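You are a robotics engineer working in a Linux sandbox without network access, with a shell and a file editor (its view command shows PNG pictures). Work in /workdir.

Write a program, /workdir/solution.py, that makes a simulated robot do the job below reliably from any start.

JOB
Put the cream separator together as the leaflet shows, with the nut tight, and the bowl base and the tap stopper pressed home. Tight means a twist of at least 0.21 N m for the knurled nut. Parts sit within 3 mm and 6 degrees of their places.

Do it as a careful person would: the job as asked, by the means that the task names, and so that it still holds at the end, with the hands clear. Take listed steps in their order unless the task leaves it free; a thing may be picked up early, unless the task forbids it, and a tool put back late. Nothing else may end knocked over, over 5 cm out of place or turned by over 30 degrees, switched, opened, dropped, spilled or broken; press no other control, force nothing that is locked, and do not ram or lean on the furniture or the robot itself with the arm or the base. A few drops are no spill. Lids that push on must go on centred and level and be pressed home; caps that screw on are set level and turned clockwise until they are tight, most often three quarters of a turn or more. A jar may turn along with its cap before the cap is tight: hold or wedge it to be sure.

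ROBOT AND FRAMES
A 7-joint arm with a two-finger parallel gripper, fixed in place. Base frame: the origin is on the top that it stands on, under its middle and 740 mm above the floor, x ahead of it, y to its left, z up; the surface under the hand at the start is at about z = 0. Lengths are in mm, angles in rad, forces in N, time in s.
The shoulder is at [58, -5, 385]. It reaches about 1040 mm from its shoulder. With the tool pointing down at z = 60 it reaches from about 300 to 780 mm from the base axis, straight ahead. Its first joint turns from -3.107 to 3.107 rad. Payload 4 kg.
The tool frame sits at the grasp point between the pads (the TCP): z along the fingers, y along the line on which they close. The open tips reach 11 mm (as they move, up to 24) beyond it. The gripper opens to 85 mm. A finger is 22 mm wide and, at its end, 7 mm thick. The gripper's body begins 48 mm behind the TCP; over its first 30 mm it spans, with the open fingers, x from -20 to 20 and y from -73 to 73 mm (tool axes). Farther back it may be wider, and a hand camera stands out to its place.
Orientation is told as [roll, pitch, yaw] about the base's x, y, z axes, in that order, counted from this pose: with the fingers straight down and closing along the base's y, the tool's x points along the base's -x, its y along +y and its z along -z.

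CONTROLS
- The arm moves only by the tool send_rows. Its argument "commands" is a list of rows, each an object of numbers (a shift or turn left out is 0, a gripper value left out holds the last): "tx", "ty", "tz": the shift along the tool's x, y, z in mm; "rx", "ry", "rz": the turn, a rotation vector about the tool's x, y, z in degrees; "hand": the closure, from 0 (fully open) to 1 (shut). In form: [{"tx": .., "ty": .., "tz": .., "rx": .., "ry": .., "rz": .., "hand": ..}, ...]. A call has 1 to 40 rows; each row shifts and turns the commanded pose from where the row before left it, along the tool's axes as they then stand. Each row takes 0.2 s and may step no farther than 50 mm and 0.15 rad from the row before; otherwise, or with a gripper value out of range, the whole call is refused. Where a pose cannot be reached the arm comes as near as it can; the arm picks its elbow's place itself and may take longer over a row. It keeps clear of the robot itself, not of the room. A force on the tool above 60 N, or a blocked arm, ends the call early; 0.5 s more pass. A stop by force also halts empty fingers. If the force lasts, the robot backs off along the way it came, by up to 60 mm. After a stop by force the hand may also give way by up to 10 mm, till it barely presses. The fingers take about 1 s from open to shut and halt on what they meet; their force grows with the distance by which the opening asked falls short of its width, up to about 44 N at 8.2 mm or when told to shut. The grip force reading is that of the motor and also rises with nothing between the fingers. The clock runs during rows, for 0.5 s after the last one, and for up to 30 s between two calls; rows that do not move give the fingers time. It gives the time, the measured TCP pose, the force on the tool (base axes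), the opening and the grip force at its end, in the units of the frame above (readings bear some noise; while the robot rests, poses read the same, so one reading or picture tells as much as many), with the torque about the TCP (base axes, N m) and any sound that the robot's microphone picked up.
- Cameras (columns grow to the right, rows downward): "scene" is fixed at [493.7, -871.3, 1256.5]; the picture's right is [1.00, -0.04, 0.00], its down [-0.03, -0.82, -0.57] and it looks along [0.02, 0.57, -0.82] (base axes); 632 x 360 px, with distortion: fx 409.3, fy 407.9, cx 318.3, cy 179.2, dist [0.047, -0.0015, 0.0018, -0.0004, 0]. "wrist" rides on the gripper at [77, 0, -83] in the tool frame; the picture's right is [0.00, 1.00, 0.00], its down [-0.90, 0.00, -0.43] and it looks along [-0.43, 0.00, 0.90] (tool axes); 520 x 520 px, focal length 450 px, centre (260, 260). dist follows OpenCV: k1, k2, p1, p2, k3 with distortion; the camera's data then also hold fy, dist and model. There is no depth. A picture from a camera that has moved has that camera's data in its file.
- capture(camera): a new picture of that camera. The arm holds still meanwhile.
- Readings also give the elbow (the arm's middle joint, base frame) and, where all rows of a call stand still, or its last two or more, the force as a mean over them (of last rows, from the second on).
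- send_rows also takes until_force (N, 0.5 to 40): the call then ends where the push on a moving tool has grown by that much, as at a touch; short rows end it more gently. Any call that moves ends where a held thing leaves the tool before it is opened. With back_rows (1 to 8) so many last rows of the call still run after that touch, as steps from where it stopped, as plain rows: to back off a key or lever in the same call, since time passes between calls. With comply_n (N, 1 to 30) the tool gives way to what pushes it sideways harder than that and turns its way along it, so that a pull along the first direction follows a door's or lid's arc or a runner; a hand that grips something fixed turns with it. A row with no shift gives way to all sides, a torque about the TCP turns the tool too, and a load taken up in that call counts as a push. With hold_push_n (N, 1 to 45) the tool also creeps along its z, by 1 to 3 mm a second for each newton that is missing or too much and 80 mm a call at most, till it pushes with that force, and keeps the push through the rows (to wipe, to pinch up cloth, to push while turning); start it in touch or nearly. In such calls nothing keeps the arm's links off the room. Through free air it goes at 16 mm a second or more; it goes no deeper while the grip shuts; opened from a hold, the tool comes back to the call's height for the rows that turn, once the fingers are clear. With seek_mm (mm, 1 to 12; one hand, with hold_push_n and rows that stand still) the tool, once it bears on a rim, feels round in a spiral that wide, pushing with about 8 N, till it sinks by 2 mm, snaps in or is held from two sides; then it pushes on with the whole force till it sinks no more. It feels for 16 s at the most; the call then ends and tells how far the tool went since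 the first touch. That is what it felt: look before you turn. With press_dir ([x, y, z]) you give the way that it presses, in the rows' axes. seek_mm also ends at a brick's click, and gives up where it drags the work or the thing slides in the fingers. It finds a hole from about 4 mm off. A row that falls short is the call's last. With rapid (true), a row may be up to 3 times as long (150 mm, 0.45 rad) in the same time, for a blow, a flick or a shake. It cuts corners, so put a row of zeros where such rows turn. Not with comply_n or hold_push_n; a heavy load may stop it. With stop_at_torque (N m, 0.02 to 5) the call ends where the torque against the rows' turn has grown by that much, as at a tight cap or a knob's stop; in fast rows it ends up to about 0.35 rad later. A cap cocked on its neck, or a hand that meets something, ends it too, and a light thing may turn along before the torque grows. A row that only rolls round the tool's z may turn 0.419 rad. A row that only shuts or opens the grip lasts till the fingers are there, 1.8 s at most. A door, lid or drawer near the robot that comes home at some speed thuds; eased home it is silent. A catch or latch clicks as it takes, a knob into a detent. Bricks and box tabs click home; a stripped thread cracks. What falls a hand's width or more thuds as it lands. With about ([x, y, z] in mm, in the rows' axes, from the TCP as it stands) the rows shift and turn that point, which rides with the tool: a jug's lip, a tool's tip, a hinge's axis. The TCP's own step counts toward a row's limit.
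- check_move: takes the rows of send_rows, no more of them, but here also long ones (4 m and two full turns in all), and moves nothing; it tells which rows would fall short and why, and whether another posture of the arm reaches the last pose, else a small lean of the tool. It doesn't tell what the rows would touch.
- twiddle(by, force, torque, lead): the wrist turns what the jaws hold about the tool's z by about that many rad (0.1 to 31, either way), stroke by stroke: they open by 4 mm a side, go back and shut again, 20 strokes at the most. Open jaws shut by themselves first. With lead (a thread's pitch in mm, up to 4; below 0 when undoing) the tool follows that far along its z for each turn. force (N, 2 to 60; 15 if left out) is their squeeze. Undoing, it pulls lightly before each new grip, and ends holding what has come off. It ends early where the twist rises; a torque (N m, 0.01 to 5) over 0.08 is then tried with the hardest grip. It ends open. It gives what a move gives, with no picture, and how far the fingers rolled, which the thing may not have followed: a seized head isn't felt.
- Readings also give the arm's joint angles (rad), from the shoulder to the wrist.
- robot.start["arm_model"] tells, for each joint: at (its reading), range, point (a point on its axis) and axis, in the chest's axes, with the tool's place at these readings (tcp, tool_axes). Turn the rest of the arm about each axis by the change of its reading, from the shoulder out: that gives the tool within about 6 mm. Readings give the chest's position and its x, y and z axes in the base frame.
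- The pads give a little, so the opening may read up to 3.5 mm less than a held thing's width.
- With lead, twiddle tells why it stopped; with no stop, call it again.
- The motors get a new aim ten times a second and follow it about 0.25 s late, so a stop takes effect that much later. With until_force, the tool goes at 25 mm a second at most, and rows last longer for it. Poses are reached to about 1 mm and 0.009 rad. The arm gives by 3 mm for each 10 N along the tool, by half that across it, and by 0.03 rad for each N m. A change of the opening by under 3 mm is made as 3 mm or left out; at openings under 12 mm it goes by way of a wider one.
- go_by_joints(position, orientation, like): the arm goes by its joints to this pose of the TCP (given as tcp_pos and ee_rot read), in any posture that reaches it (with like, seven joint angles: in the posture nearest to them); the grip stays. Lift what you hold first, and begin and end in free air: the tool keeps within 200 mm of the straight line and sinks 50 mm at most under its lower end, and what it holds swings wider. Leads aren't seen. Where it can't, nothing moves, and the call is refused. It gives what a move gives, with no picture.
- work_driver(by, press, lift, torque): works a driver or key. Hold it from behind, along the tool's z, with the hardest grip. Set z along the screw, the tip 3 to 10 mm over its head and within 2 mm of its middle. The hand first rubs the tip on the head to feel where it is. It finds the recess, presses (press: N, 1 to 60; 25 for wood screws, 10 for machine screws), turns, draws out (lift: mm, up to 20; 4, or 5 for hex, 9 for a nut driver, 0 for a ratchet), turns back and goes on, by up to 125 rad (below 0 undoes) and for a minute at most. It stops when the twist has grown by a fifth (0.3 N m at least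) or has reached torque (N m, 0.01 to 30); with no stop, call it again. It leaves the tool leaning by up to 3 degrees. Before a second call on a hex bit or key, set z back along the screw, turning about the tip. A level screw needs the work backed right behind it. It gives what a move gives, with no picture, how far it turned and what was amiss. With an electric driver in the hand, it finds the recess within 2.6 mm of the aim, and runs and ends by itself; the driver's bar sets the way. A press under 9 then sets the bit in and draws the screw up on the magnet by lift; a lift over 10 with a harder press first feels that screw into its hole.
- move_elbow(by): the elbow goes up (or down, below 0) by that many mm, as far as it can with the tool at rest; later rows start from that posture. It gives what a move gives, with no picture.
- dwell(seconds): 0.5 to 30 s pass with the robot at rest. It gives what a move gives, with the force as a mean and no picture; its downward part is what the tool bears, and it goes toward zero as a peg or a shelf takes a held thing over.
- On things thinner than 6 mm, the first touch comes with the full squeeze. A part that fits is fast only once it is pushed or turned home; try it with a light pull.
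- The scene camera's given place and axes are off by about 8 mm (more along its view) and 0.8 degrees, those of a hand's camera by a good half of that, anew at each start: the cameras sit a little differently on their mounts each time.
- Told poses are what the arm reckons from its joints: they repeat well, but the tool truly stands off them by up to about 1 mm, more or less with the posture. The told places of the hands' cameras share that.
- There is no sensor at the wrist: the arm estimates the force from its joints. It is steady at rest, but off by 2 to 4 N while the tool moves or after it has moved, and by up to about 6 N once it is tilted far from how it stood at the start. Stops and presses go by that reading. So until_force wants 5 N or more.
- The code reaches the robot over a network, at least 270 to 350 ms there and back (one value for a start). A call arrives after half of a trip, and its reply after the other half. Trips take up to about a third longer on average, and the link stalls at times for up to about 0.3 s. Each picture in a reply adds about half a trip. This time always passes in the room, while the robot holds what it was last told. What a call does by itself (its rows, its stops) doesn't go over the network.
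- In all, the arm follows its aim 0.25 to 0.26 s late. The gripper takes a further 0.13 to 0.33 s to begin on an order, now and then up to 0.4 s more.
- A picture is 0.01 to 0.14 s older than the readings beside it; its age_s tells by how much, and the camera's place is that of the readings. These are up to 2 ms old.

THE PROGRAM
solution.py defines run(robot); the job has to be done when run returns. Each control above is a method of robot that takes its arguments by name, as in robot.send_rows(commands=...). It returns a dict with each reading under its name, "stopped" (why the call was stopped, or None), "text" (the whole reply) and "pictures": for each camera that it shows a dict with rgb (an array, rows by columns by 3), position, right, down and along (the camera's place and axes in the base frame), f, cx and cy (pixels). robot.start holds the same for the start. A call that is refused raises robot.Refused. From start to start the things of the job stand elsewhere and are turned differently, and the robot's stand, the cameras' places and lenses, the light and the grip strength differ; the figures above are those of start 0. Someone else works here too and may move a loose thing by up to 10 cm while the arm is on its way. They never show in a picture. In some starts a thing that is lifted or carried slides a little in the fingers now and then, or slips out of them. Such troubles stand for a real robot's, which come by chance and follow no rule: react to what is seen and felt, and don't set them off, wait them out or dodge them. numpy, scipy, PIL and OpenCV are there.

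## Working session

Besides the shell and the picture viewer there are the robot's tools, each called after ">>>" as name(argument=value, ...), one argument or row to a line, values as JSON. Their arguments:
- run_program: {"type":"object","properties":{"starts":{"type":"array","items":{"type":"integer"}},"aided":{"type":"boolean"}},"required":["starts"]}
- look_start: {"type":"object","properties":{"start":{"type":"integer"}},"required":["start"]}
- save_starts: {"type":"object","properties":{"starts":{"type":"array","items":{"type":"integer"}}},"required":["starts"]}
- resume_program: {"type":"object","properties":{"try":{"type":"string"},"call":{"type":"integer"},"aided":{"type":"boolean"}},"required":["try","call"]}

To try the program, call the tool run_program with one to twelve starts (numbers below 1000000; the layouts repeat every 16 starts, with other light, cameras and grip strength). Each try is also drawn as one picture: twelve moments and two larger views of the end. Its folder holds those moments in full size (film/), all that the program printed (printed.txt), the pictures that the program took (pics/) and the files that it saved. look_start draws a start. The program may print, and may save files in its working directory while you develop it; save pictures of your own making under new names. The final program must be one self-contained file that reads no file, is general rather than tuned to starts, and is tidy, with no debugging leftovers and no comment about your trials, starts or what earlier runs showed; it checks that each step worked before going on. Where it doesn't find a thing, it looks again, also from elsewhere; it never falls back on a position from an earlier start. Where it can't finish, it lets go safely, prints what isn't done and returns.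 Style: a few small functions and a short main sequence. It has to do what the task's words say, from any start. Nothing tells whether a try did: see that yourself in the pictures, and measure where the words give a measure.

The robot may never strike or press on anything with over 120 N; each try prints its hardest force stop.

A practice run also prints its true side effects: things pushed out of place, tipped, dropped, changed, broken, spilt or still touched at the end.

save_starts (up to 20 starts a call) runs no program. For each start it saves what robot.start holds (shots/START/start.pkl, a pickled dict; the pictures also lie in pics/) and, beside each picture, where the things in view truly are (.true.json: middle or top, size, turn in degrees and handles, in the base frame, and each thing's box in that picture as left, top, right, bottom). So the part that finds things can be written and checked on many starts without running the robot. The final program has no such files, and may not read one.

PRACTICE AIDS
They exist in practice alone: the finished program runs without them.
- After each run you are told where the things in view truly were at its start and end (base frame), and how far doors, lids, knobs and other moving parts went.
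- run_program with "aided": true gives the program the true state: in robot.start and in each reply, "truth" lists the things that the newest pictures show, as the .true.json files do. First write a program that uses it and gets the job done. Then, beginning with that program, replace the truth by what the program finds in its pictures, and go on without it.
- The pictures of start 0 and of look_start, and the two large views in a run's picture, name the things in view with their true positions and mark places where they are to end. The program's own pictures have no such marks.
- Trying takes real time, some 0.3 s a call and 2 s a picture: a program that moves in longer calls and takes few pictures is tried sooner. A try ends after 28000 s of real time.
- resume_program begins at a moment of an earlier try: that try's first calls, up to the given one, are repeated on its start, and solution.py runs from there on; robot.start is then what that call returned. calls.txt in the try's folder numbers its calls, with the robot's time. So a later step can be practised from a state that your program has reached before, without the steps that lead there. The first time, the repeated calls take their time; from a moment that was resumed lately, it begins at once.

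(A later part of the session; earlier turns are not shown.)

```bash
cd /workdir; cat src/c_vision.py
```

```text
# Seeing

NORMALS = [level(heading) * np.sin(tilt) + UP * np.cos(tilt) for tilt in np.arange(0, 1.6, 0.17)
           for heading in np.arange(0, 2 * np.pi, 0.17 / max(np.sin(tilt), 0.01))]


def finger_blocks(opening):
    """Corners of four blocks that cover the fingers and their links, in the tool frame."""
    inner, tip = opening / 2 - 1, tip_reach(opening)
    pad = np.r_[lattice([-12, 12], [inner, inner + 11], [tip + 1]), lattice([-12, 12], [inner, inner + 17], [tip - 40])]
    link = np.r_[lattice([-14, 16], [inner, inner + 28], [tip - 36]), lattice([-19, 19], [inner, 73], [-55])]
    return [block * [1, side, 1] for block in (pad, link) for side in (1, -1)]


def sample(image, pixels):
    flat = pixels.reshape(-1, 2).astype(np.float32)
    rows = np.pad(flat, ((0, 1000 - len(flat) % 1000), (0, 0))).reshape(-1, 1000, 2)
    values = cv2.remap(image, rows, None, cv2.INTER_LINEAR).reshape(-1, *image.shape[2:])
    return values[:len(flat)].reshape(pixels.shape[:-1] + image.shape[2:])


class View:
    """A picture of the hand's camera, and where it was taken."""

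    def __init__(self, picture, pose, opening, mount):
        axes = np.column_stack([picture[name] for name in ("right", "down", "along")])
        self.told = np.array(picture["position"], float), Rotation.from_matrix(axes).as_matrix()
        self.focal, self.middle = picture["f"], np.array([picture["cx"], picture["cy"]]) - 0.5
        self.remount(mount)
        rgb = cv2.GaussianBlur(picture["rgb"].astype(np.float32), (0, 0), 0.8)
        dx, dy = cv2.Sobel(rgb, -1, 1, 0) / 8, cv2.Sobel(rgb, -1, 0, 1) / 8
        self.logs = np.log(rgb + 2)
        self.slopes = np.dstack([(dx * dx - dy * dy).sum(2), 2 * (dx * dy).sum(2), (dx * dx + dy * dy).sum(2)])
        self.clear = np.ones(rgb.shape[:2], np.float32)
        for block in finger_blocks(opening):
            hull = cv2.convexHull(self.pixels(pose[0] + block @ pose[1].T).astype(np.int32))
            cv2.fillConvexPoly(self.clear, hull, 0)
        self.edges = np.nonzero(cv2.Canny(rgb.astype(np.uint8), 25, 60, L2gradient=True) * self.clear)

    def remount(self, mount):
        """Takes in how the camera sits off its told place: a shift and a turn."""
        at, axes = self.told
        self.at, self.axes = at + axes @ mount[:3], axes @ turn(mount[3:])

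    def pixels(self, points):
        local = (points - self.at) @ self.axes
        return local[..., :2] * self.focal / np.maximum(local[..., 2:], 5) + self.middle

    def shows(self, points):
        return sample(self.clear, self.pixels(points)) > 0.99

    def trace(self, points, tangents):
        """The pixels of points on a line, and the line's normals there."""
        pixels = self.pixels(points)
        along = self.pixels(points + tangents) - pixels
        return pixels, along[..., ::-1] * [1, -1] / (np.linalg.norm(along, axis=-1, keepdims=True) + 1e-9)

    def contrast(self, pixels, normals):
        """The squared slopes across and along a line: their difference and their sum."""
        a, b, total = np.moveaxis(sample(self.slopes, pixels), -1, 0)
        x, y = np.moveaxis(normals, -1, 0)
        return a * (x * x - y * y) + 2 * b * x * y, total

    def support(self, points, tangents):
        """For each row of points, the share that lies on edges of the picture."""
        pixels, normals = self.trace(points, tangents)
        across, total = self.contrast(pixels, normals)
        clear = sample(self.clear, pixels)
        return (clear * (across / (total + 12)).clip(0) ** 3).mean(-1) / (clear.mean(-1) + 0.15)


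def colours_at(views, points, facing=UP):
    """The mean log colour of points in the views that show them, and zero where none does."""
    total, count = 0, 1e-6
    for view in views:
        rays = view.at - points
        shown = view.shows(points) & ((rays * facing).sum(-1) > 0.2 * np.linalg.norm(rays, axis=-1))
        total, count = total + shown[..., None] * sample(view.logs, view.pixels(points)), count + shown
    return total / count[..., None]


def off_tint(part, logs):
    red, blue, slack = part.tint
    return np.hypot(logs[..., 0] - logs[..., 1] - red, logs[..., 2] - logs[..., 1] - blue) / slack


def visible_edges(thing, view):
    """Points and tangents, in the thing's frame, of the edges that the view should show."""
    part, eye = thing.part, (view.at - thing.foot) @ thing.axes
    points, tangents = part.rims if eye[2] > 0 else np.hstack([part.rims, part.underside])
    for i in part.sides:
        (radius, top), (_, bottom) = part.outline[i:i + 2]
        around = angle_of(eye) + np.array([1, -1]) * np.arccos(min(1, radius / apart(eye, 0)))
        walls = (level(around) * radius + np.arange(bottom + 1, top, 2)[:, None, None] * UP).reshape(-1, 3)
        points, tangents = np.r_[points, walls], np.r_[tangents, 0 * walls + UP]
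    rays = (eye - points) / np.linalg.norm(eye - points, axis=1, keepdims=True)
    paths = points + np.arange(2, 100, 2)[:, None, None] * rays
    rows, columns = (np.clip(4 * value, 0, 399).astype(int) for value in (paths[..., 2], apart(paths, 0)))
    shown = ~part.section[rows, columns].any(0) & view.shows(thing.place(points))
    return points[shown], tangents[shown]


def match(thing, view, reach):
    """Pairs the thing's edges with the picture's edges within reach pixels of them."""
    points, tangents = visible_edges(thing, view)
    pixels, normals = view.trace(thing.place(points), tangents @ thing.axes.T)
    steps = span(reach + 1, 0.5)
    across, total = view.contrast(pixels[:, None] + steps[:, None] * normals[:, None], normals[:, None])
    slope = np.sqrt(across.clip(0))
    peak = (slope >= np.roll(slope, 1, 1)) & (slope >= np.roll(slope, -1, 1)) & (abs(steps) <= reach)
    merit = (peak & (across > 0.8 * total + 2)) * slope / (slope + 5) / (1 + (steps / reach) ** 2)
    weights = (slope**4 + 1e-9) * (abs(steps - steps[merit.argmax(1), None]) < 1.1)
    found = pixels + normals * (weights @ steps / weights.sum(1))[:, None]
    good = merit.max(1) > 0
    return view, points[good], found[good], normals[good], len(points)


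def misses(thing, matches):
    return np.concatenate([((view.pixels(thing.place(points)) - found) * normals).sum(1)
                           for view, points, found, normals, _ in matches])


def solve(errors, spread):
    """Robust least squares, over changes that are expected to stay within the spread."""
    def residuals(x):
        error = errors(x * spread)
        return np.r_[0.5 * np.sign(error) * np.sqrt(np.log1p((error / 0.6) ** 2)), x]
    return least_squares(residuals, np.zeros(len(spread)), method="lm", max_nfev=200).x * spread


@dataclass
class Fit:
    """A pose, with the number of its edge points that the pictures show and that they should show."""

    thing: Thing
    found: int
    due: int

    @property
    def quality(self):
        return self.found / (self.due + 10)

    @property
    def merit(self):
        return self.found - 0.25 * self.due


def fit(thing, views, lift, tilt):
    """Refines a pose whose height and tilt are that unsure."""
    def changed(x):
        return thing.moved(x[:3], turn(thing.axes[:, :2] @ x[3:]), thing.grip_point)
    x = np.zeros(5)
    for reach in (4, 2.5, 1.5):
        matches = [match(changed(x), view, reach) for view in views]
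        x = solve(lambda x: misses(changed(x), matches), np.array([4, 4, lift, tilt, tilt]))
    return Fit(changed(x), (abs(misses(changed(x), matches)) < 1).sum(), sum(m[-1] for m in matches))


def slide(thing, views, shifts):
    """Moves the thing by the shift that suits the views best, and tells how well it does."""
    scores = []
    for view in views:
        points, tangents = (array[::len(array) // 120 + 1] for array in visible_edges(thing, view))
        if len(points) > 20:
            scores.append(view.support(shifts[:, None] + thing.place(points), tangents @ thing.axes.T))
    scores = sum(scores) / max(len(scores), 1) - 0.003 * np.linalg.norm(shifts, axis=1)
    return thing.moved(shifts[scores.argmax()]), scores.max()


def locate(guesses, views, shifts, lift, tilt):
    """Tries each guess at each shift and refines the best. The first guess has the benefit of the doubt."""
    first, *others = (slide(thing, views, shifts) for thing in guesses)
    others = sorted(others, key=lambda result: -result[1])[:5]
    first, *others = (fit(thing, views, lift, tilt) for thing, _ in (first, *others))
    return max([first, *others], key=lambda result: result.merit + 0.05 * first.due * (result is first))


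def likeness(part, views, feet):
    """For each foot, how well the views agree in colour and edges with the part standing there."""
    found, seen = np.zeros(len(feet)), np.full(len(feet), 0.3)
    points, tangents = (array[::len(array) // 60 + 1] for array in part.rims)
    for view in views:
        inside = np.flatnonzero(view.shows(feet + UP * part.height))
        seen[inside] += 1
        for some in np.array_split(inside, len(inside) // 10000 + 1):
            band = view.pixels(feet[some, None] + circle(*part.paint, 8))
            clear = sample(view.clear, band)
            some = some[(clear * (off_tint(part, sample(view.logs, band)) < 1)).sum(1) > 0.6 * clear.sum(1)]
            found[some] += view.support(feet[some, None] + points, tangents)
    return found / seen


def aligned_to_tube(thing, views, half):
    """Turns a spout about its axis, by up to half, to where the views show its tube."""
    if thing.part.tube is None:
        return thing
    angles = span(half, 0.01)
    strips = lattice(range(66, 103, 6), [-10, -4, 0, 4, 10], [23.5])
    logs = colours_at(views, thing.place(np.array([strips @ turn(UP * a).T for a in angles])))
    hue = np.array(thing.part.tint[:2]) / np.hypot(*thing.part.tint[:2])
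    depth = np.where(logs[..., 1] > 0, (logs[..., ::2] - logs[..., 1:2]) @ hue, np.nan).reshape(len(angles), -1, 5)
    ridge = (depth[..., 1:4].mean(-1) - depth[..., ::4].max(-1)).clip(-0.2, 0.4)
    score = np.convolve(np.nan_to_num(ridge).mean(1), np.hanning(9) / 4, "same")
    return thing if score.max() < 0.07 else thing.moved(0, turn(thing.axes[:, 2] * angles[score.argmax()]))


def calibrate(views, housing):
    """Works out together where the housing stands and how the camera sits on its mount."""
    matches = []
    for view in views:
        if view.shows(housing.place(HOUSING.rims[0])).mean() > 0.6:
            seen = locate([housing], [view], lattice(span(20, 1), span(20, 1), [-6, 0, 6]), 6, 0.01)
            if seen.quality > 0.5:
                matches.append(match(seen.thing, view, 1.5))
    if len(matches) < 4:
        raise Trouble("the housing did not show clearly")

    def errors(x):
        for view in views:
            view.remount(x[3:])
        return misses(housing.moved(x[:3]), matches)
    x = solve(errors, np.array([20, 20, 1.5, 5, 5, 5, 0.01, 0.01, 0.01]))
    errors(x)
    return housing.moved(x[:3]), x[3:]


def find_front(views, foot):
    """The way that the housing's label faces, midway between two of its screws."""
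    angles = np.radians(np.arange(360.0))
    out = level(angles)
    wall, flange = (colours_at(views, foot + out * r + UP * z, out)[:, 1] for r, z in ((59, 35), (65, 10)))
    label = np.where(wall > 0, wall - np.median(wall[wall > 0]), 0).clip(0, 0.6)
    beside = np.array([np.roll(flange, 4), np.roll(flange, -4)])
    screw = (flange - beside.max(0)).clip(0, 0.5) * (beside.min(0) > 0)
    score = sum(np.roll(label, k) for k in range(-35, 36)) + 5 * sum(np.roll(screw, k) for k in range(45, 360, 90))
    return angles[score.argmax()]


def find_leaflet(views, housing):
    """Balls that cover the leaflet, which leans back from a long pale edge behind the housing."""
    strip = lattice(np.arange(-340, -70, 5), span(480, 10), [0])
    best = 0.1, None, None
    for skew in span(0.24, 0.03):
        frame = housing.moved(0, turn(UP * skew))
        behind, before = (colours_at(views, frame.place(strip + [d, 0, 0])) for d in (-5, 5))
        step = (behind - before)[:, 0].clip(-0.3, 0.3) * (behind[:, 0] * before[:, 0] > 0)
        score = cv2.blur(step.reshape(-1, 97), (41, 1), borderType=cv2.BORDER_CONSTANT).ravel()
        best = max(best, (score.max(), frame, strip[score.argmax()]), key=lambda option: option[0])
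    _, frame, middle = best
    if frame is None:
        return np.zeros((0, 4))
    sheet = lattice([-8], span(220, 11), range(0, 280, 11))
    return balls(frame.place(middle + sheet - np.outer(sheet[:, 2], [0.48, 0, 0])), 10)


def find_rack(things):
    """The draining board's long axis, its pegs and balls that cover it, from the discs and the ring on it."""
    discs = np.array([t.foot for t in things if t.part in (DISC, TOP_DISC) and t.foot[2] > 15])
    rings = [t.foot for t in things if t.part is RING]
    if len(discs) < 6 or not rings:
        raise Trouble("the draining board was not found")
    middle = at_height(discs.mean(0), 0)
    frame = turn(UP * angle_of(np.linalg.svd(discs - discs.mean(0))[2][0]))
    frame = frame * np.append(np.sign(((rings[0] - middle) @ frame)[:2]), 1)
    pegs = np.r_[lattice(range(-117, 118, 78), [-38, 38], [9, 18]), lattice([195], [-46], [9, 18])]
    board, rails = lattice(range(-156, 235, 6), span(74, 6.15), [7]), lattice(range(156, 235, 4), [17, 49], [15])
    pegs, board, rails = (middle + points @ frame.T for points in (pegs, board, rails))
    return angle_of(frame[:, 0]), pegs, np.r_[balls(board, 1), balls(pegs, 14), balls(rails, 3)]


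def lying_stopper(head, heading, slope=0.08):
    """The stopper on its side, with its head resting on the table."""
    axes = turn(UP * heading) @ turn([0, np.pi / 2 - slope, 0])
    return Thing(STOPPER, at_height(head, 11) - STOPPER.hold[1] * axes[:, 2], axes)


def find_stopper(views, feet):
    """The stopper, which lies on its side as a dark shape on a lighter ground."""
    shade = colours_at(views, feet + UP * 12)[:, 1]
    heads = feet[(shade > 0) & (shade < np.median(shade[shade > 0]) - 0.45)] + UP * 12
    inside = np.r_[lattice([0], [-6, 6], [0]), lattice([-60, -45, -30, -15, 0], [0], [0])]
    outside = np.r_[lattice([-55, -38, -20], [-12, 12], [0]), lattice([0], [-17, 17], [0]), [[15, 0, 0]]]
    best = 0.25, None
    for angle in np.radians(range(0, 360, 6)) if len(heads) else ():
        spin = turn(UP * angle)
        dark, light = (colours_at(views, heads[:, None] + p @ spin.T)[..., 1] for p in (inside, outside))
        score = np.sort(light)[:, 1:5].mean(1) - np.sort(np.where(dark > 0, dark, 9))[:, -3:].mean(1)
        best = max(best, (score.max(), lying_stopper(heads[score.argmax()], angle)), key=lambda option: option[0])
    return [] if best[1] is None else [best[1]]


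def fits_standing(part, count, views, feet):
    """Fits of the part standing at the likeliest feet, for each height that it may rest at."""
    for z in part.rests:
        scores = likeness(part, views, feet + UP * z)
        for _ in range(count + 1):
            if scores.max() > 0.2:
                foot = feet[scores.argmax()]
                yield fit(Thing(part, foot + UP * z, UPRIGHT), views, 0.1, 1e-4)
                scores[apart(feet, foot) < part.radius] = 0


def spaced(things, gap, count):
    """The first of the things that keep a gap from those before them."""
    kept = []
    for thing in things:
        if len(kept) < count and all(np.linalg.norm(thing.middle - other.middle) > gap for other in kept):
            kept.append(thing)
    return kept


def circles_in(view, radius, count):
    """Centres and normals of circles of that radius, at any tilt, that edge points from all round vote for."""
    facing = np.arctan2(*view.slopes[view.edges].T[1::-1]) / 2
    rays = np.column_stack([(np.transpose(view.edges[::-1]) - view.middle) / view.focal, np.ones(len(facing))])
    rays, planes = (np.r_[v, -v] @ view.axes.T for v in (rays, np.cross(rays, level(facing + np.pi / 2))))
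    sectors = (np.r_[facing, facing + np.pi] * 4 / np.pi + 8).astype(int) % 8
    best, circles = np.zeros((260, 260), np.float32), np.zeros((260 * 260, 2, 3))
    for normal, z in product(NORMALS, (20, 70, 150)):
        out = np.cross(np.cross(normal, planes), normal)
        out *= radius / np.linalg.norm(out, axis=1, keepdims=True)
        centres = view.at + out + rays * ((z - view.at[2] - out[:, 2]) / rays[:, 2])[:, None]
        cells = np.ravel_multi_index((view.pixels(centres) / 2).astype(int).T, best.shape, mode="clip")
        votes = np.bincount(cells * 8 + sectors, minlength=best.size * 8).astype(np.float32)
        votes = np.sqrt(cv2.blur(votes.reshape(260, 260, 8), (3, 3))).sum(2).ravel()[cells]
        better = (votes > best.flat[cells]) & view.shows(centres)
        best.flat[cells[better]], circles[cells[better], 0], circles[cells[better], 1] = votes[better], centres[better], normal
    peaks = best * (best == cv2.dilate(best, np.ones((11, 11))))
    return circles[np.argsort(-peaks.ravel())[:count]]


def poses_on(circle, part, view):
    """The poses of a part that would show its rim as this circle, which the view cannot tell from its mirror."""
    centre, normal = circle
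    back = (view.at - centre) / np.linalg.norm(view.at - centre)
    heights = [z for r, z in part.outline if r == part.radius]
    for axis in (normal, -normal, 2 * (normal @ back) * back - normal, normal - 2 * (normal @ back) * back):
        if axis @ back > 0 or part not in DISCS:
            yield Thing(part, centre - axis * (max(heights) if axis @ back > 0 else min(heights)), axes_along(axis))


def fits_askew(forms, count, views, known):
    """Fits of a fallen part, which may rest at any height and tilt."""
    tries = []
    for view in views:
        for ring in circles_in(view, forms[0].radius, count + 5):
            along = np.outer(span(0.12, 0.008), ring[0] - view.at)
            for thing in (thing for part in forms for thing in poses_on(ring, part, view)):
                thing, _ = slide(thing, views, along)
                tries.append(slide(thing, views, lattice(span(2, 1), span(2, 1), [0])))
    tries = [thing for thing, _ in sorted(tries, key=lambda result: -result[1])
             if thing.bottom > -10 and all(apart(thing.middle, other.foot) > 15 for other in known)]
    return [fit(fit(thing, views, 5, 0.1).thing, views, 5, 0.1) for thing in spaced(tries, 3, 3 * count + 20)]


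def find_things(views, parts, housing, pegs=(), lost=None):
    """Finds the parts round the housing, the large ones first. Bare pegs are shaped like the nut."""
    feet = housing.place(lattice(np.arange(-270, 320, 2.5), span(620, 2.5), [0])) * [1, 1, 0]
    feet = feet[(apart(feet, SHOULDER) > 160) & (apart(feet, housing.foot) > 75)]
    kinds = [DISC if part is TOP_DISC else part for part in parts]
    things = []
    for part in sorted(dict.fromkeys(kinds), key=lambda part: -part.radius * (part is not RING)):
        if part is STOPPER:
            things += find_stopper(views, feet[::2])
            continue
        forms, count = [part, UPTURNED_DISC] if part is DISC else [part], kinds.count(part)
        ranked = [(seen.quality, seen.thing) for form in forms for seen in fits_standing(form, count, views, feet)]
        if lost is part or lost is TOP_DISC and part is DISC:
            ranked += [(seen.quality - 0.06, seen.thing) for seen in fits_askew(forms, count, views, [housing, *things])]
        found = [thing for quality, thing in sorted(ranked, key=lambda pair: -pair[0]) if quality > part.least
                 and (part is not NUT or all(apart(thing.middle, peg) > 24 for peg in pegs))]
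        for thing in spaced(found, 0.8 * part.radius, count):
            things.append(aligned_to_tube(thing, views, 3.3))
            feet = feet[apart(feet, thing.foot) > part.radius + 5]
    discs = [thing for thing in things if thing.part is DISC]
    if discs and TOP_DISC in parts:
        max(discs, key=lambda disc: collar(disc, views)).part = TOP_DISC
    return things


def collar(disc, views):
    """How much better a disc fits as the top disc than as a plain one."""
    top, plain = (fit(replace(disc, part=part), views, 0.1, 1e-4).quality for part in (TOP_DISC, DISC))
    return top - plain
```

```bash
cd /workdir; head -c 29000 src/d_job.py
```

```text
class Eye:
    """Takes the hand's camera to where it can see, and measures what it shows."""

    HOUSING_VIEWS = [(0, 0, 170), (-1.1, 0.4, 230), (-2.2, 0, 150), (0, -0.3, 250), (1.1, 0.4, 170), (2.2, 0, 230)]
    TABLE_SPOTS = lattice([-90, 170], [-410, -140, 140, 410], [0])[[0, 4, 5, 1, 2, 6, 7, 3]]

    def __init__(self, robot, arm):
        self.robot, self.arm, self.mount = robot, arm, np.zeros(6)

    def look(self):
        picture = self.robot.capture(camera="wrist")["pictures"]["wrist"]
        return View(picture, self.arm.pose, self.arm.opening, self.mount)

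    def look_down_on(self, target):
        if self.arm.is_wound:
            self.arm.clear_off()
        self.arm.send(*viewpoint(target, 450, 0, (0.3, 0.15, 0.45, 0, 0.6, -0.2, 0.75, -0.4)) or self.arm.aim)
        return self.look()

    def look_twice(self):
        """Two views side by side, which tell depth."""
        point, axes = self.arm.aim
        views = []
        for side in (-45, 45):
            self.arm.send(point + side * axes[:, 1], axes)
            views.append(self.look())
        return views

    def find_housing(self):
        """Sweeps the table for the housing, and looks at it from all sides."""
        for angle in (0, 0.7, -0.7, 1.4, -1.4, 2.1, -2.1, 0.35, -0.35, 1.05, -1.05):
            target = at_height(SHOULDER + 480 * level(angle), 0)
            feet = target + lattice(span(280, 2), span(280, 2), [0])
            scores = likeness(HOUSING, [self.look_down_on(target)], feet)
            if scores.max() > 0.22:
                foot = feet[scores.argmax()]
                return self.look_at_housing(foot), foot
        raise Trouble("the housing was not found")

    def look_at_housing(self, foot):
        views = []
        for swing, lean, z in self.HOUSING_VIEWS:
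            self.arm.send(at_height(foot, z), tool_axes(bearing(foot) + swing, lean))
            views.append(self.look())
        self.arm.rise(330)
        return views + [self.look_down_on(foot + aside) for aside in circle(160, 0, 5)]

    def measure_housing(self, views, foot):
        housing, self.mount = calibrate(views, Thing(HOUSING, foot, UPRIGHT))
        return housing.moved(0, turn(UP * find_front(views, housing.foot)))

    def look_around(self, housing, attempt):
        """Views of the whole table, from other places at each attempt."""
        return [self.look_down_on(spot + 60 * min(attempt, 1) * level(2.4 * attempt))
                for spot in housing.place(self.TABLE_SPOTS)]

    def sight(self, thing):
        """Looks at a loose thing, which should be about where it was."""
        views = [self.look()]
        guesses = [thing, *(replace(thing, part=part) for part in DISCS if thing.part in DISCS)]
        seen = locate(guesses, views, lattice(span(14, 1), span(14, 1), [0]), 0.1, 0.01 if thing.lies else 1e-4)
        if seen.quality < thing.part.least or seen.thing.part is not thing.part:
            raise Trouble("it is not where it was")
        return aligned_to_tube(seen.thing, views, 0.4)

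    def sight_lying(self, stopper):
        """Looks at the stopper, whose head or tip may lie on the draining board."""
        guesses = [lying_stopper(stopper.grip_point, angle_of(stopper.axes[:, 2]) + aside, slope)
                   for aside in sorted(span(0.18, 0.06), key=abs) for slope in (0.08, -0.05)]
        seen = locate(guesses, self.look_twice(), lattice(span(16, 1), span(16, 1), [0, 8]), 0.3, 0.03)
        if seen.quality < STOPPER.least:
            raise Trouble("it is not where it was")
        return seen.thing

    def sight_held(self, thing):
        """Looks how a thing sits between the fingers, where it may have slid or tipped."""
        views, (point, axes) = [self.look()], self.arm.pose
        kept = locate([thing], views, lattice(span(4, 0.5), span(4, 0.5), [0]), 0.1, 0.01 if thing.part.sides else 1e-3)
        guesses = [thing.moved(0, turn(axes[:, 1] * a), point + axes[:, 2] * 15) for a in sorted(span(0.3, 0.05), key=abs)]
        slid = locate(guesses, views, lattice(span(8, 1), [-1, 0, 1], np.arange(-6, 13, 1.5)) @ axes.T, 2, 0.01)
        seen = slid if slid.merit > kept.merit + 0.15 * kept.due else kept
        return aligned_to_tube(seen.thing if seen.quality > 0.4 else thing, views, 0.4)

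    def sight_seated(self, seat):
        """Looks how a part sits in the machine. Gives None where it is not there."""
        views = self.look_twice()
        guesses = [seat.moved(0, turn(tilt)) for tilt in (0 * UP, *circle(0.08, 0, 6))]
        seen = locate(guesses, views, lattice(span(10, 1), span(10, 1), np.arange(-4, 13, 2)), 2, 0.02)
        there = seen.quality > seat.part.least and seen.thing.foot[2] > seat.foot[2] - 2.5
        return aligned_to_tube(seen.thing, views, 1.5) if there else None


# Planning

SPARE_OPENING = 11
PARTS_TOP = 95


def hand_boxes(opening):
    """Lower and upper corners of boxes that cover one half of the hand, in the tool frame."""
    inner, tip = opening / 2, tip_reach(opening)
    return np.array([[(-11, inner, tip - 14), (11, inner + 9, tip)],
                     [(-11, inner, tip - 38), (11, inner + 14, tip - 14)],
                     [(-18, inner, tip - 52), (18, inner + 26, tip - 38)],
                     [(-20, -73, -78), (20, 73, -48)],
                     [(-45, -50, -320), (45, 50, -78)],
                     [(58, -20, -105), (97, 20, -66)],
                     [(-68, -48, -170), (84, 48, -112)]])


def crowding(pose, width, obstacles):
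    """Grows as the hand, opened round that width, comes close to the obstacles, which are balls."""
    local = (obstacles[:, :3] - pose[0]) @ pose[1]
    near = (abs(local[:, :2]) < 125).all(1) & (local[:, 2] < 55)
    local, radii = local[near], obstacles[near, 3]
    local[:, 1] = abs(local[:, 1])
    low, high = hand_boxes(width + SPARE_OPENING).transpose(1, 0, 2)[:, :, None]
    outside = np.maximum(low - local, local - high)
    gaps = (np.linalg.norm(outside.clip(0), axis=-1) + outside.max(-1).clip(None, 0)).min(0) - radii
    return np.exp(-gaps.clip(-3) / 2.5).sum() * 0.5


def pinch(thing, heading, lean, side):
    """The hand's pose that has the pinched surface in the middle of what the pads cover."""
    part, axes, top = thing.part, tool_axes(heading, lean), thing.grip_point
    bite = min(part.bite, top[2] - 1)
    cos, tan = np.cos(lean), max(abs(np.tan(lean)), 1e-6)
    middle = (min(22 * cos, bite / tan) - bite * tan) / 2 - 11 * cos
    tips = top + side * part.hold[0] * axes[:, 1] - np.sign(lean) * middle * level(heading)
    return tips + UP * (11 * cos * tan - bite) - axes[:, 2] * tip_reach(part.width), axes


def squared(held, side):
    """A thing, given in the tool frame, as the closing pads centre and align it."""
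    axis, top = held.axes[:, 2], held.grip_point
    shift = np.array([0, -side * held.part.hold[0] - top[1], 0])
    return held.moved(shift, turn(np.cross(axis, axis * [1, 0, 1])), top)


def carrying(held, goal):
    """The hand's pose that brings a thing, given in the tool frame, to the goal."""
    axes = goal.axes @ held.axes.T
    return goal.foot - axes @ held.foot, axes


def hang(held, *poses):
    """How high the TCP has to pass over things, with this thing in the fingers."""
    points = np.r_[held.body[:, :3], lattice([97], [0], [-66, -105])]
    return max(25, *(-(points @ axes[2]).min() for _, axes in poses)) + 20


@dataclass
class Plan:
    cost: float
    thing: Thing = None
    grasp: tuple = None    # heading, lean and side
    goal: Thing = None


class Bench:
    """What stands on the table, and the ways for the hand among it."""

    def __init__(self, housing, loose, views):
        self.housing, self.loose, self.stack = housing, loose, [housing]
        self.rack_heading, self.pegs, self.rack = find_rack(loose)
        self.leaflet = find_leaflet(views, housing)
        self.spots = [thing.foot for thing in loose if thing.part.radius > 29 and thing.foot[2] < 1]
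        self.random = np.random.default_rng(0)

    def nearest(self, part):
        things = [t for t in self.loose if t.part is part or t.part is UPTURNED_DISC and part in DISCS]
        return min(things, key=lambda thing: apart(thing.foot, self.housing.foot), default=None)

    def free_spots(self, thing):
        """Places on the table that other parts have left."""
        others = self.cover(thing)
        return [spot for spot in self.spots if apart(others[:, :3], spot).min() > 45] or [thing.foot]

    def seat(self, part):
        z = part.seat + DISC_PITCH * (part is DISC) * sum(thing.part is DISC for thing in self.stack)
        centre = self.stack[-1].foot if part in (FLOAT, STOPPER) else self.housing.foot
        return Thing(part, at_height(centre, self.housing.foot[2] + z), turn(UP * (part.tube or 0)) @ self.housing.axes)

    def seats(self, thing):
        """The poses in the machine that will do for the thing."""
        seat = self.seat(thing.part)
        if thing.part.tube is not None:
            return [seat]
        return [replace(seat, axes=turn(UP * a) @ thing.stood_up().axes) for a in np.radians(range(0, 360, 15))]

    def is_seated(self, thing, slack):
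        seat = self.seat(thing.part)
        askew = turn_of(thing.axes @ seat.axes.T)
        return apart(thing.foot, seat.foot) < slack and thing.foot[2] < seat.foot[2] + 2.8 and abs(askew).max() < 0.09

    def ceiling(self, point):
        """The height of what may stand under the hand at this point."""
        top = max(PARTS_TOP, *(thing.foot[2] + thing.part.height for thing in self.stack))
        return top if apart(point, self.housing.foot) < 260 else PARTS_TOP

    def route(self, start, end, clearance):
        """Poses from above the start to above the end that keep the TCP that far over everything."""
        poses = [(at_height(p, max(p[2], self.ceiling(p) + clearance)), axes) for p, axes in (start, end)]
        for point, axes in between(*sorted(poses, key=lambda pose: pose[0][2]), 20):
            if self.ceiling(point) + clearance > point[2] + 1:
                return [poses[0], (at_height(point, self.ceiling(point) + clearance), axes), poses[1]]
        return poses

    def passable(self, start, end, clearance):
        route = self.route(start, end, clearance)
        poses = [pose for a, b in zip(route, route[1:]) for pose in [a, *between(a, b, 100)]]
        return all(strain(*pose) < np.inf and crowding(pose, 60, self.leaflet) < 3 for pose in poses)

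    def cover(self, thing):
        """Balls over all but the thing's own bowl. What juts out of the machine bars the way down, too."""
        machine = np.vstack([part.body for part in self.stack])
        jutting = machine[apart(machine[:, :3], self.housing.foot) > 72]
        below = np.vstack([jutting - [0, 0, drop, 0] for drop in range(35, 240, 35)])
        others = [other.body for other in self.loose if apart(other.foot, thing.foot) > 1]
        return np.vstack([self.rack, self.leaflet, machine, below, thing.body[thing.body[:, 3] > 0], *others])

    def grasps(self, thing):
        racked = thing.part is RING and not thing.is_flat
        headings = self.rack_heading + np.radians(range(0, 360, 180 if racked else 15))
        if thing.lies:
            headings = angle_of(thing.axes[:, 2]) + np.array([0] if thing.part is STOPPER else [0, np.pi])
        sides = (1, -1) if thing.part.hold[0] else (1,)
        return [(heading, lean, side) for heading in headings for lean in thing.part.leans for side in sides]

    def picks(self, thing, obstacles, variety):
        for grasp in self.grasps(thing):
            pose = pinch(thing, *grasp)
            cost = strain(*pose) + 2 * abs(grasp[1]) + variety * self.random.random()
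            if cost < np.inf:
                yield Plan(cost + crowding(pose, thing.part.width, obstacles), thing, grasp)

    def plan(self, thing, goals_for, variety=0):
        """The easiest way to pinch the thing and to bring it to one of the goals that suit the hold."""
        best, obstacles = Plan(np.inf), self.cover(thing)
        for pick in sorted(self.picks(thing, obstacles, variety), key=lambda pick: pick.cost)[:80]:
            start = pinch(thing, *pick.grasp)
            held = thing.relative_to(start)
            for goal in goals_for(held):
                end = carrying(held, goal)
                cost = pick.cost + strain(*end)
                if cost < best.cost:
                    cost += crowding(end, thing.part.width, obstacles)
                if cost < best.cost and self.passable(start, end, hang(held, start, end)):
                    best = replace(pick, cost=cost, goal=goal)
        return best

    def plan_seating(self, thing, variety=0):
        seats = self.seats(thing)
        return self.plan(thing, lambda held: seats, variety)

    def plan_laying_out(self, stopper):
        """A way to lay the stopper where the hand can easily take it by its head and stand it up."""
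        places = [lying_stopper(spot + 30 * level(heading), heading)
                  for spot in self.free_spots(stopper) for heading in bearing(spot) + span(0.8, 0.8)]
        costs = [self.plan_seating(place).cost for place in places]
        places = [place for place, cost in zip(places, costs) if cost <= min(costs) + 2]
        plans = [self.plan(replace(stopper, part=hold), lambda held: places) for hold in STOPPER.other_holds]
        return min(plans, key=lambda plan: plan.cost)

    def plan_turning_over(self, disc, variety):
        """A way to tip a disc past its edge, just over the table, so that it settles the right way up."""
        ends = [(at_height(spot, 62), tool_axes(heading, -1.0))
                for spot in self.free_spots(disc) for heading in span(3, 0.25)]
        return self.plan(disc, lambda held: [held.carried_to(end) for end in ends], variety)


# The job

class Job:
    def __init__(self, robot):
        self.robot, self.arm = robot, Arm(robot)
        self.eye = Eye(robot, self.arm)
        self.todo = list(LEAFLET_ORDER)
        self.bench = self.held = self.origin = None

    def take_stock(self):
        """Finds the housing, and around it the parts and what else stands in the way."""
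        self.let_go()
        close, foot = self.eye.find_housing()
        housing, around = self.eye.measure_housing(close, foot), []
        for attempt in range(3):
            around += self.eye.look_around(housing, attempt)
            housing = self.eye.measure_housing(close + around, housing.foot)
            loose = find_things(around, self.todo, housing)
            if len(loose) == len(self.todo):
                break
        self.bench = Bench(housing, loose, around)

    def search(self, part, attempt):
        """Looks over the whole table anew."""
        self.let_go()
        bench = self.bench
        bench.loose = find_things(self.eye.look_around(bench.housing, attempt), self.todo, bench.housing, bench.pegs)
        thing = bench.nearest(part)
        if thing is None:
            raise Trouble("it was not found")
        return thing

    def travel(self, point, axes, clearance=45, step=40):
        above, *onward = self.bench.route(self.arm.aim, (point, axes), clearance)
        self.arm.rise(above[0][2])
        for pose in onward:
            self.arm.move(*pose, step)

    def reach_for(self, plan):
        """Brings the open fingers round the thing, and tells where it is."""
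        arm, (heading, lean, side) = self.arm, plan.grasp
        point, axes = pinch(plan.thing, *plan.grasp)
        self.travel(point + UP * 60, axes)
        arm.grip(plan.thing.part.width + SPARE_OPENING)
        thing = self.eye.sight(plan.thing)
        point, axes = pinch(thing, heading + turn_of(thing.axes @ plan.thing.axes.T)[2], lean, side)
        arm.move(at_height(point, arm.aim[0][2]), axes)
        free = arm.send(point - UP * 12 * thing.is_flat, step=10, until_force=8)
        if arm.point[2] > point[2] + 4:
            raise Trouble("the fingers met something on their way down")
        if not free and not thing.is_flat:
            arm.move(arm.aim[0] + UP * 1.5)
        return thing

    def pick(self, plan):
        if plan.thing is None:
            raise Trouble("it is out of reach")
        arm, part = self.arm, plan.thing.part
        self.origin = self.reach_for(plan)
        arm.grip(part.width - 9)
        if abs(arm.opening - part.width) > 3:
            raise Trouble("the fingers missed it")
        self.held, arm.load = squared(self.origin.relative_to(arm.pose), plan.grasp[2]), arm.opening
        self.bench.loose = [thing for thing in self.bench.loose if apart(thing.foot, plan.thing.foot) > 1]
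        arm.move(arm.aim[0] + UP * 25, step=8)

    def put(self, goal):
        """Carries the held thing to the goal, lowers it till it bears there, and lets go."""
        arm, end = self.arm, carrying(self.held, goal)
        self.travel(*end, hang(self.held, arm.pose, end), step=30)
        above = arm.point[2]
        for nudge in (0 * UP, 0 * UP, *circle(2, 0, 5)):
            self.held = self.eye.sight_held(self.held.carried_to(arm.pose)).relative_to(arm.pose)
            if self.lower(goal.moved(nudge)):
                arm.grip(self.held.part.width + SPARE_OPENING - 1)
                arm.rise(arm.point[2] + 45)
                return
            arm.rise(above)
        raise Trouble("it would not go down in its place")

    def lower(self, goal):
        arm, (point, axes) = self.arm, carrying(self.held, goal)
        arm.move(point + UP * (self.held.carried_to(arm.aim).foot[2] - goal.foot[2]), axes)
        miss = at_height(goal.foot - self.held.carried_to(arm.pose).foot, 0)
        if np.linalg.norm(miss) > 0.7:
            arm.move(arm.aim[0] + miss, axes)
            point = at_height(arm.aim[0], point[2])
        arm.send(point - UP * 5, step=10, until_force=7)
        drop = max(goal.part.lowest - goal.foot[2], 0) if goal.foot[2] > 40 else 4
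        return arm.point[2] < point[2] + drop + 4

    def let_go(self):
        """Puts back what the hand still holds, and takes the open hand well up."""
        try:
            if self.arm.load is not None:
                self.put(self.origin)
        except Trouble as trouble:
            print(f"{self.origin.part.name}: {trouble}")
        self.arm.grip(self.arm.opening + SPARE_OPENING)
        self.arm.clear_off()
        self.arm.grip(85)

    def study(self, thing):
        """Takes a close look at a thing that lies on its side."""
        self.travel(*viewpoint(thing.place(UP * 45), 230, 0, (0.3, 0, 0.6, -0.3)) or self.arm.aim)
        return self.eye.sight_lying(thing)

    def make_ready(self, thing, variety):
        """Turns over or lays out a thing that cannot go straight to its seat. Gives the plan from there."""
        bench = self.bench
        if thing.part is UPTURNED_DISC:
            self.carry(bench.plan_turning_over(thing, variety))
            thing = self.search(self.todo[0], variety)
        if thing.lies:
            bench.loose = [other for other in bench.loose if other is not thing]
            thing = self.study(thing)
        plan = bench.plan_seating(thing, variety)
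        if thing.lies and plan.cost > 6:
            plan = bench.plan_laying_out(thing)
            self.carry(plan)
            plan = bench.plan_seating(self.study(plan.goal), variety)
        return plan

    def carry(self, plan):
        self.pick(plan)
        self.put(plan.goal)

    def inspect(self, seat):
        """Looks for a part on its seat, if need be from a second side."""
        part = seat.part
        target, distance, swing = seat.foot + UP * part.height, 150 + 1.4 * part.radius, 0
        if part.tube is not None:
            target, distance = target + 30 * seat.axes[:, 0], 270
            swing = np.clip(wrap(angle_of(seat.axes[:, 0]) - bearing(target)), -2.2, 2.2)
        for aside in (0, 1 if swing < 0 else -1):
            try:
                self.travel(*viewpoint(target, distance, swing + aside, (0, 0.2, 0.4)) or self.arm.aim)
            except Trouble:
                self.arm.clear_off()
            seen = self.eye.sight_seated(seat)
            if seen:
                return seen
        return None

    def seat(self, part):
        """Brings a part onto its seat. Till it is seen there, it is sought and taken anew."""
        self.arm.sounds = ""
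        thing = self.bench.nearest(part)
        for attempt in range(7):
            try:
                if self.arm.is_wound:
                    self.arm.clear_off()
                self.carry(self.make_ready(thing or self.search(part, attempt), attempt))
            except Trouble as trouble:
                print(f"{part.name}: {trouble}")
                self.let_go()
            thing = self.inspect(self.bench.seat(part))
            if thing and self.bench.is_seated(thing, slack=2 + 0.15 * attempt):
                self.bench.stack.append(thing)
                return thing
        raise Trouble(f"the {part.name} could not be put in")

    def press_home(self, thing):
        """Pushes on the top of a part with shut fingers till it snaps in."""
        arm, top = self.arm, thing.place(UP * thing.part.height) + UP * tip_reach(0)
        self.travel(top + UP * 20, tool_axes(bearing(top)))
        arm.grip(0)
        for _ in range(3):
            arm.move(top + UP * 8)
            arm.send(top - UP * 25, step=5, until_force=40)
            if "snap" in arm.sounds:
                return
        raise Trouble(f"the {thing.part.name} did not snap in")

    def spin_down(self, nut):
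        """Runs the loose nut down its thread in long, light strokes till it begins to bear."""
        arm, (point, axes) = self.arm, pinch(nut, bearing(nut.foot) + 2.2, 0, 1)
        self.travel(point + UP * 20, axes)
        arm.grip(NUT.width + SPARE_OPENING)
        arm.send(point, step=10, until_force=8)
        for _ in range(int(nut.foot[2] - NUT_TIGHT_SEAT)):
            arm.grip(NUT.width - 4.5)
            free = arm.roll(-2.2, stop_at_torque=0.25)
            arm.grip(NUT.width + SPARE_OPENING)
            arm.roll(2.2, sink=1.0 * free)
            if not free:
                break

    def tighten(self, nut):
        """Screws the nut down till the twist rises, and sees that it has come down onto the hood."""
        tight = replace(nut, foot=self.bench.housing.foot + UP * NUT_TIGHT_SEAT)
        for _ in range(5):
            self.spin_down(nut)
            reply = self.arm.twiddle(by=8, force=20, torque=0.4, lead=1.5)
            nut = self.inspect(tight) or nut
            if "torque asked for" in reply["text"] and nut.foot[2] < tight.foot[2] + 2:
                return
        raise Trouble("the nut did not screw down tight")


def run(robot):
    job = Job(robot)
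    try:
        job.take_stock()
        for part in LEAFLET_ORDER:
            thing = job.seat(part)
            if part in (BASE, STOPPER):
                job.press_home(thing)
            if part is NUT:
                job.tighten(thing)
            job.todo.remove(part)
    except (Trouble, robot.Refused) as trouble:
        print(f"Stopped: {trouble}. Not done: {', '.join(part.name for part in job.todo)}.")
    with suppress(Trouble, robot.Refused):
        job.let_go()
```

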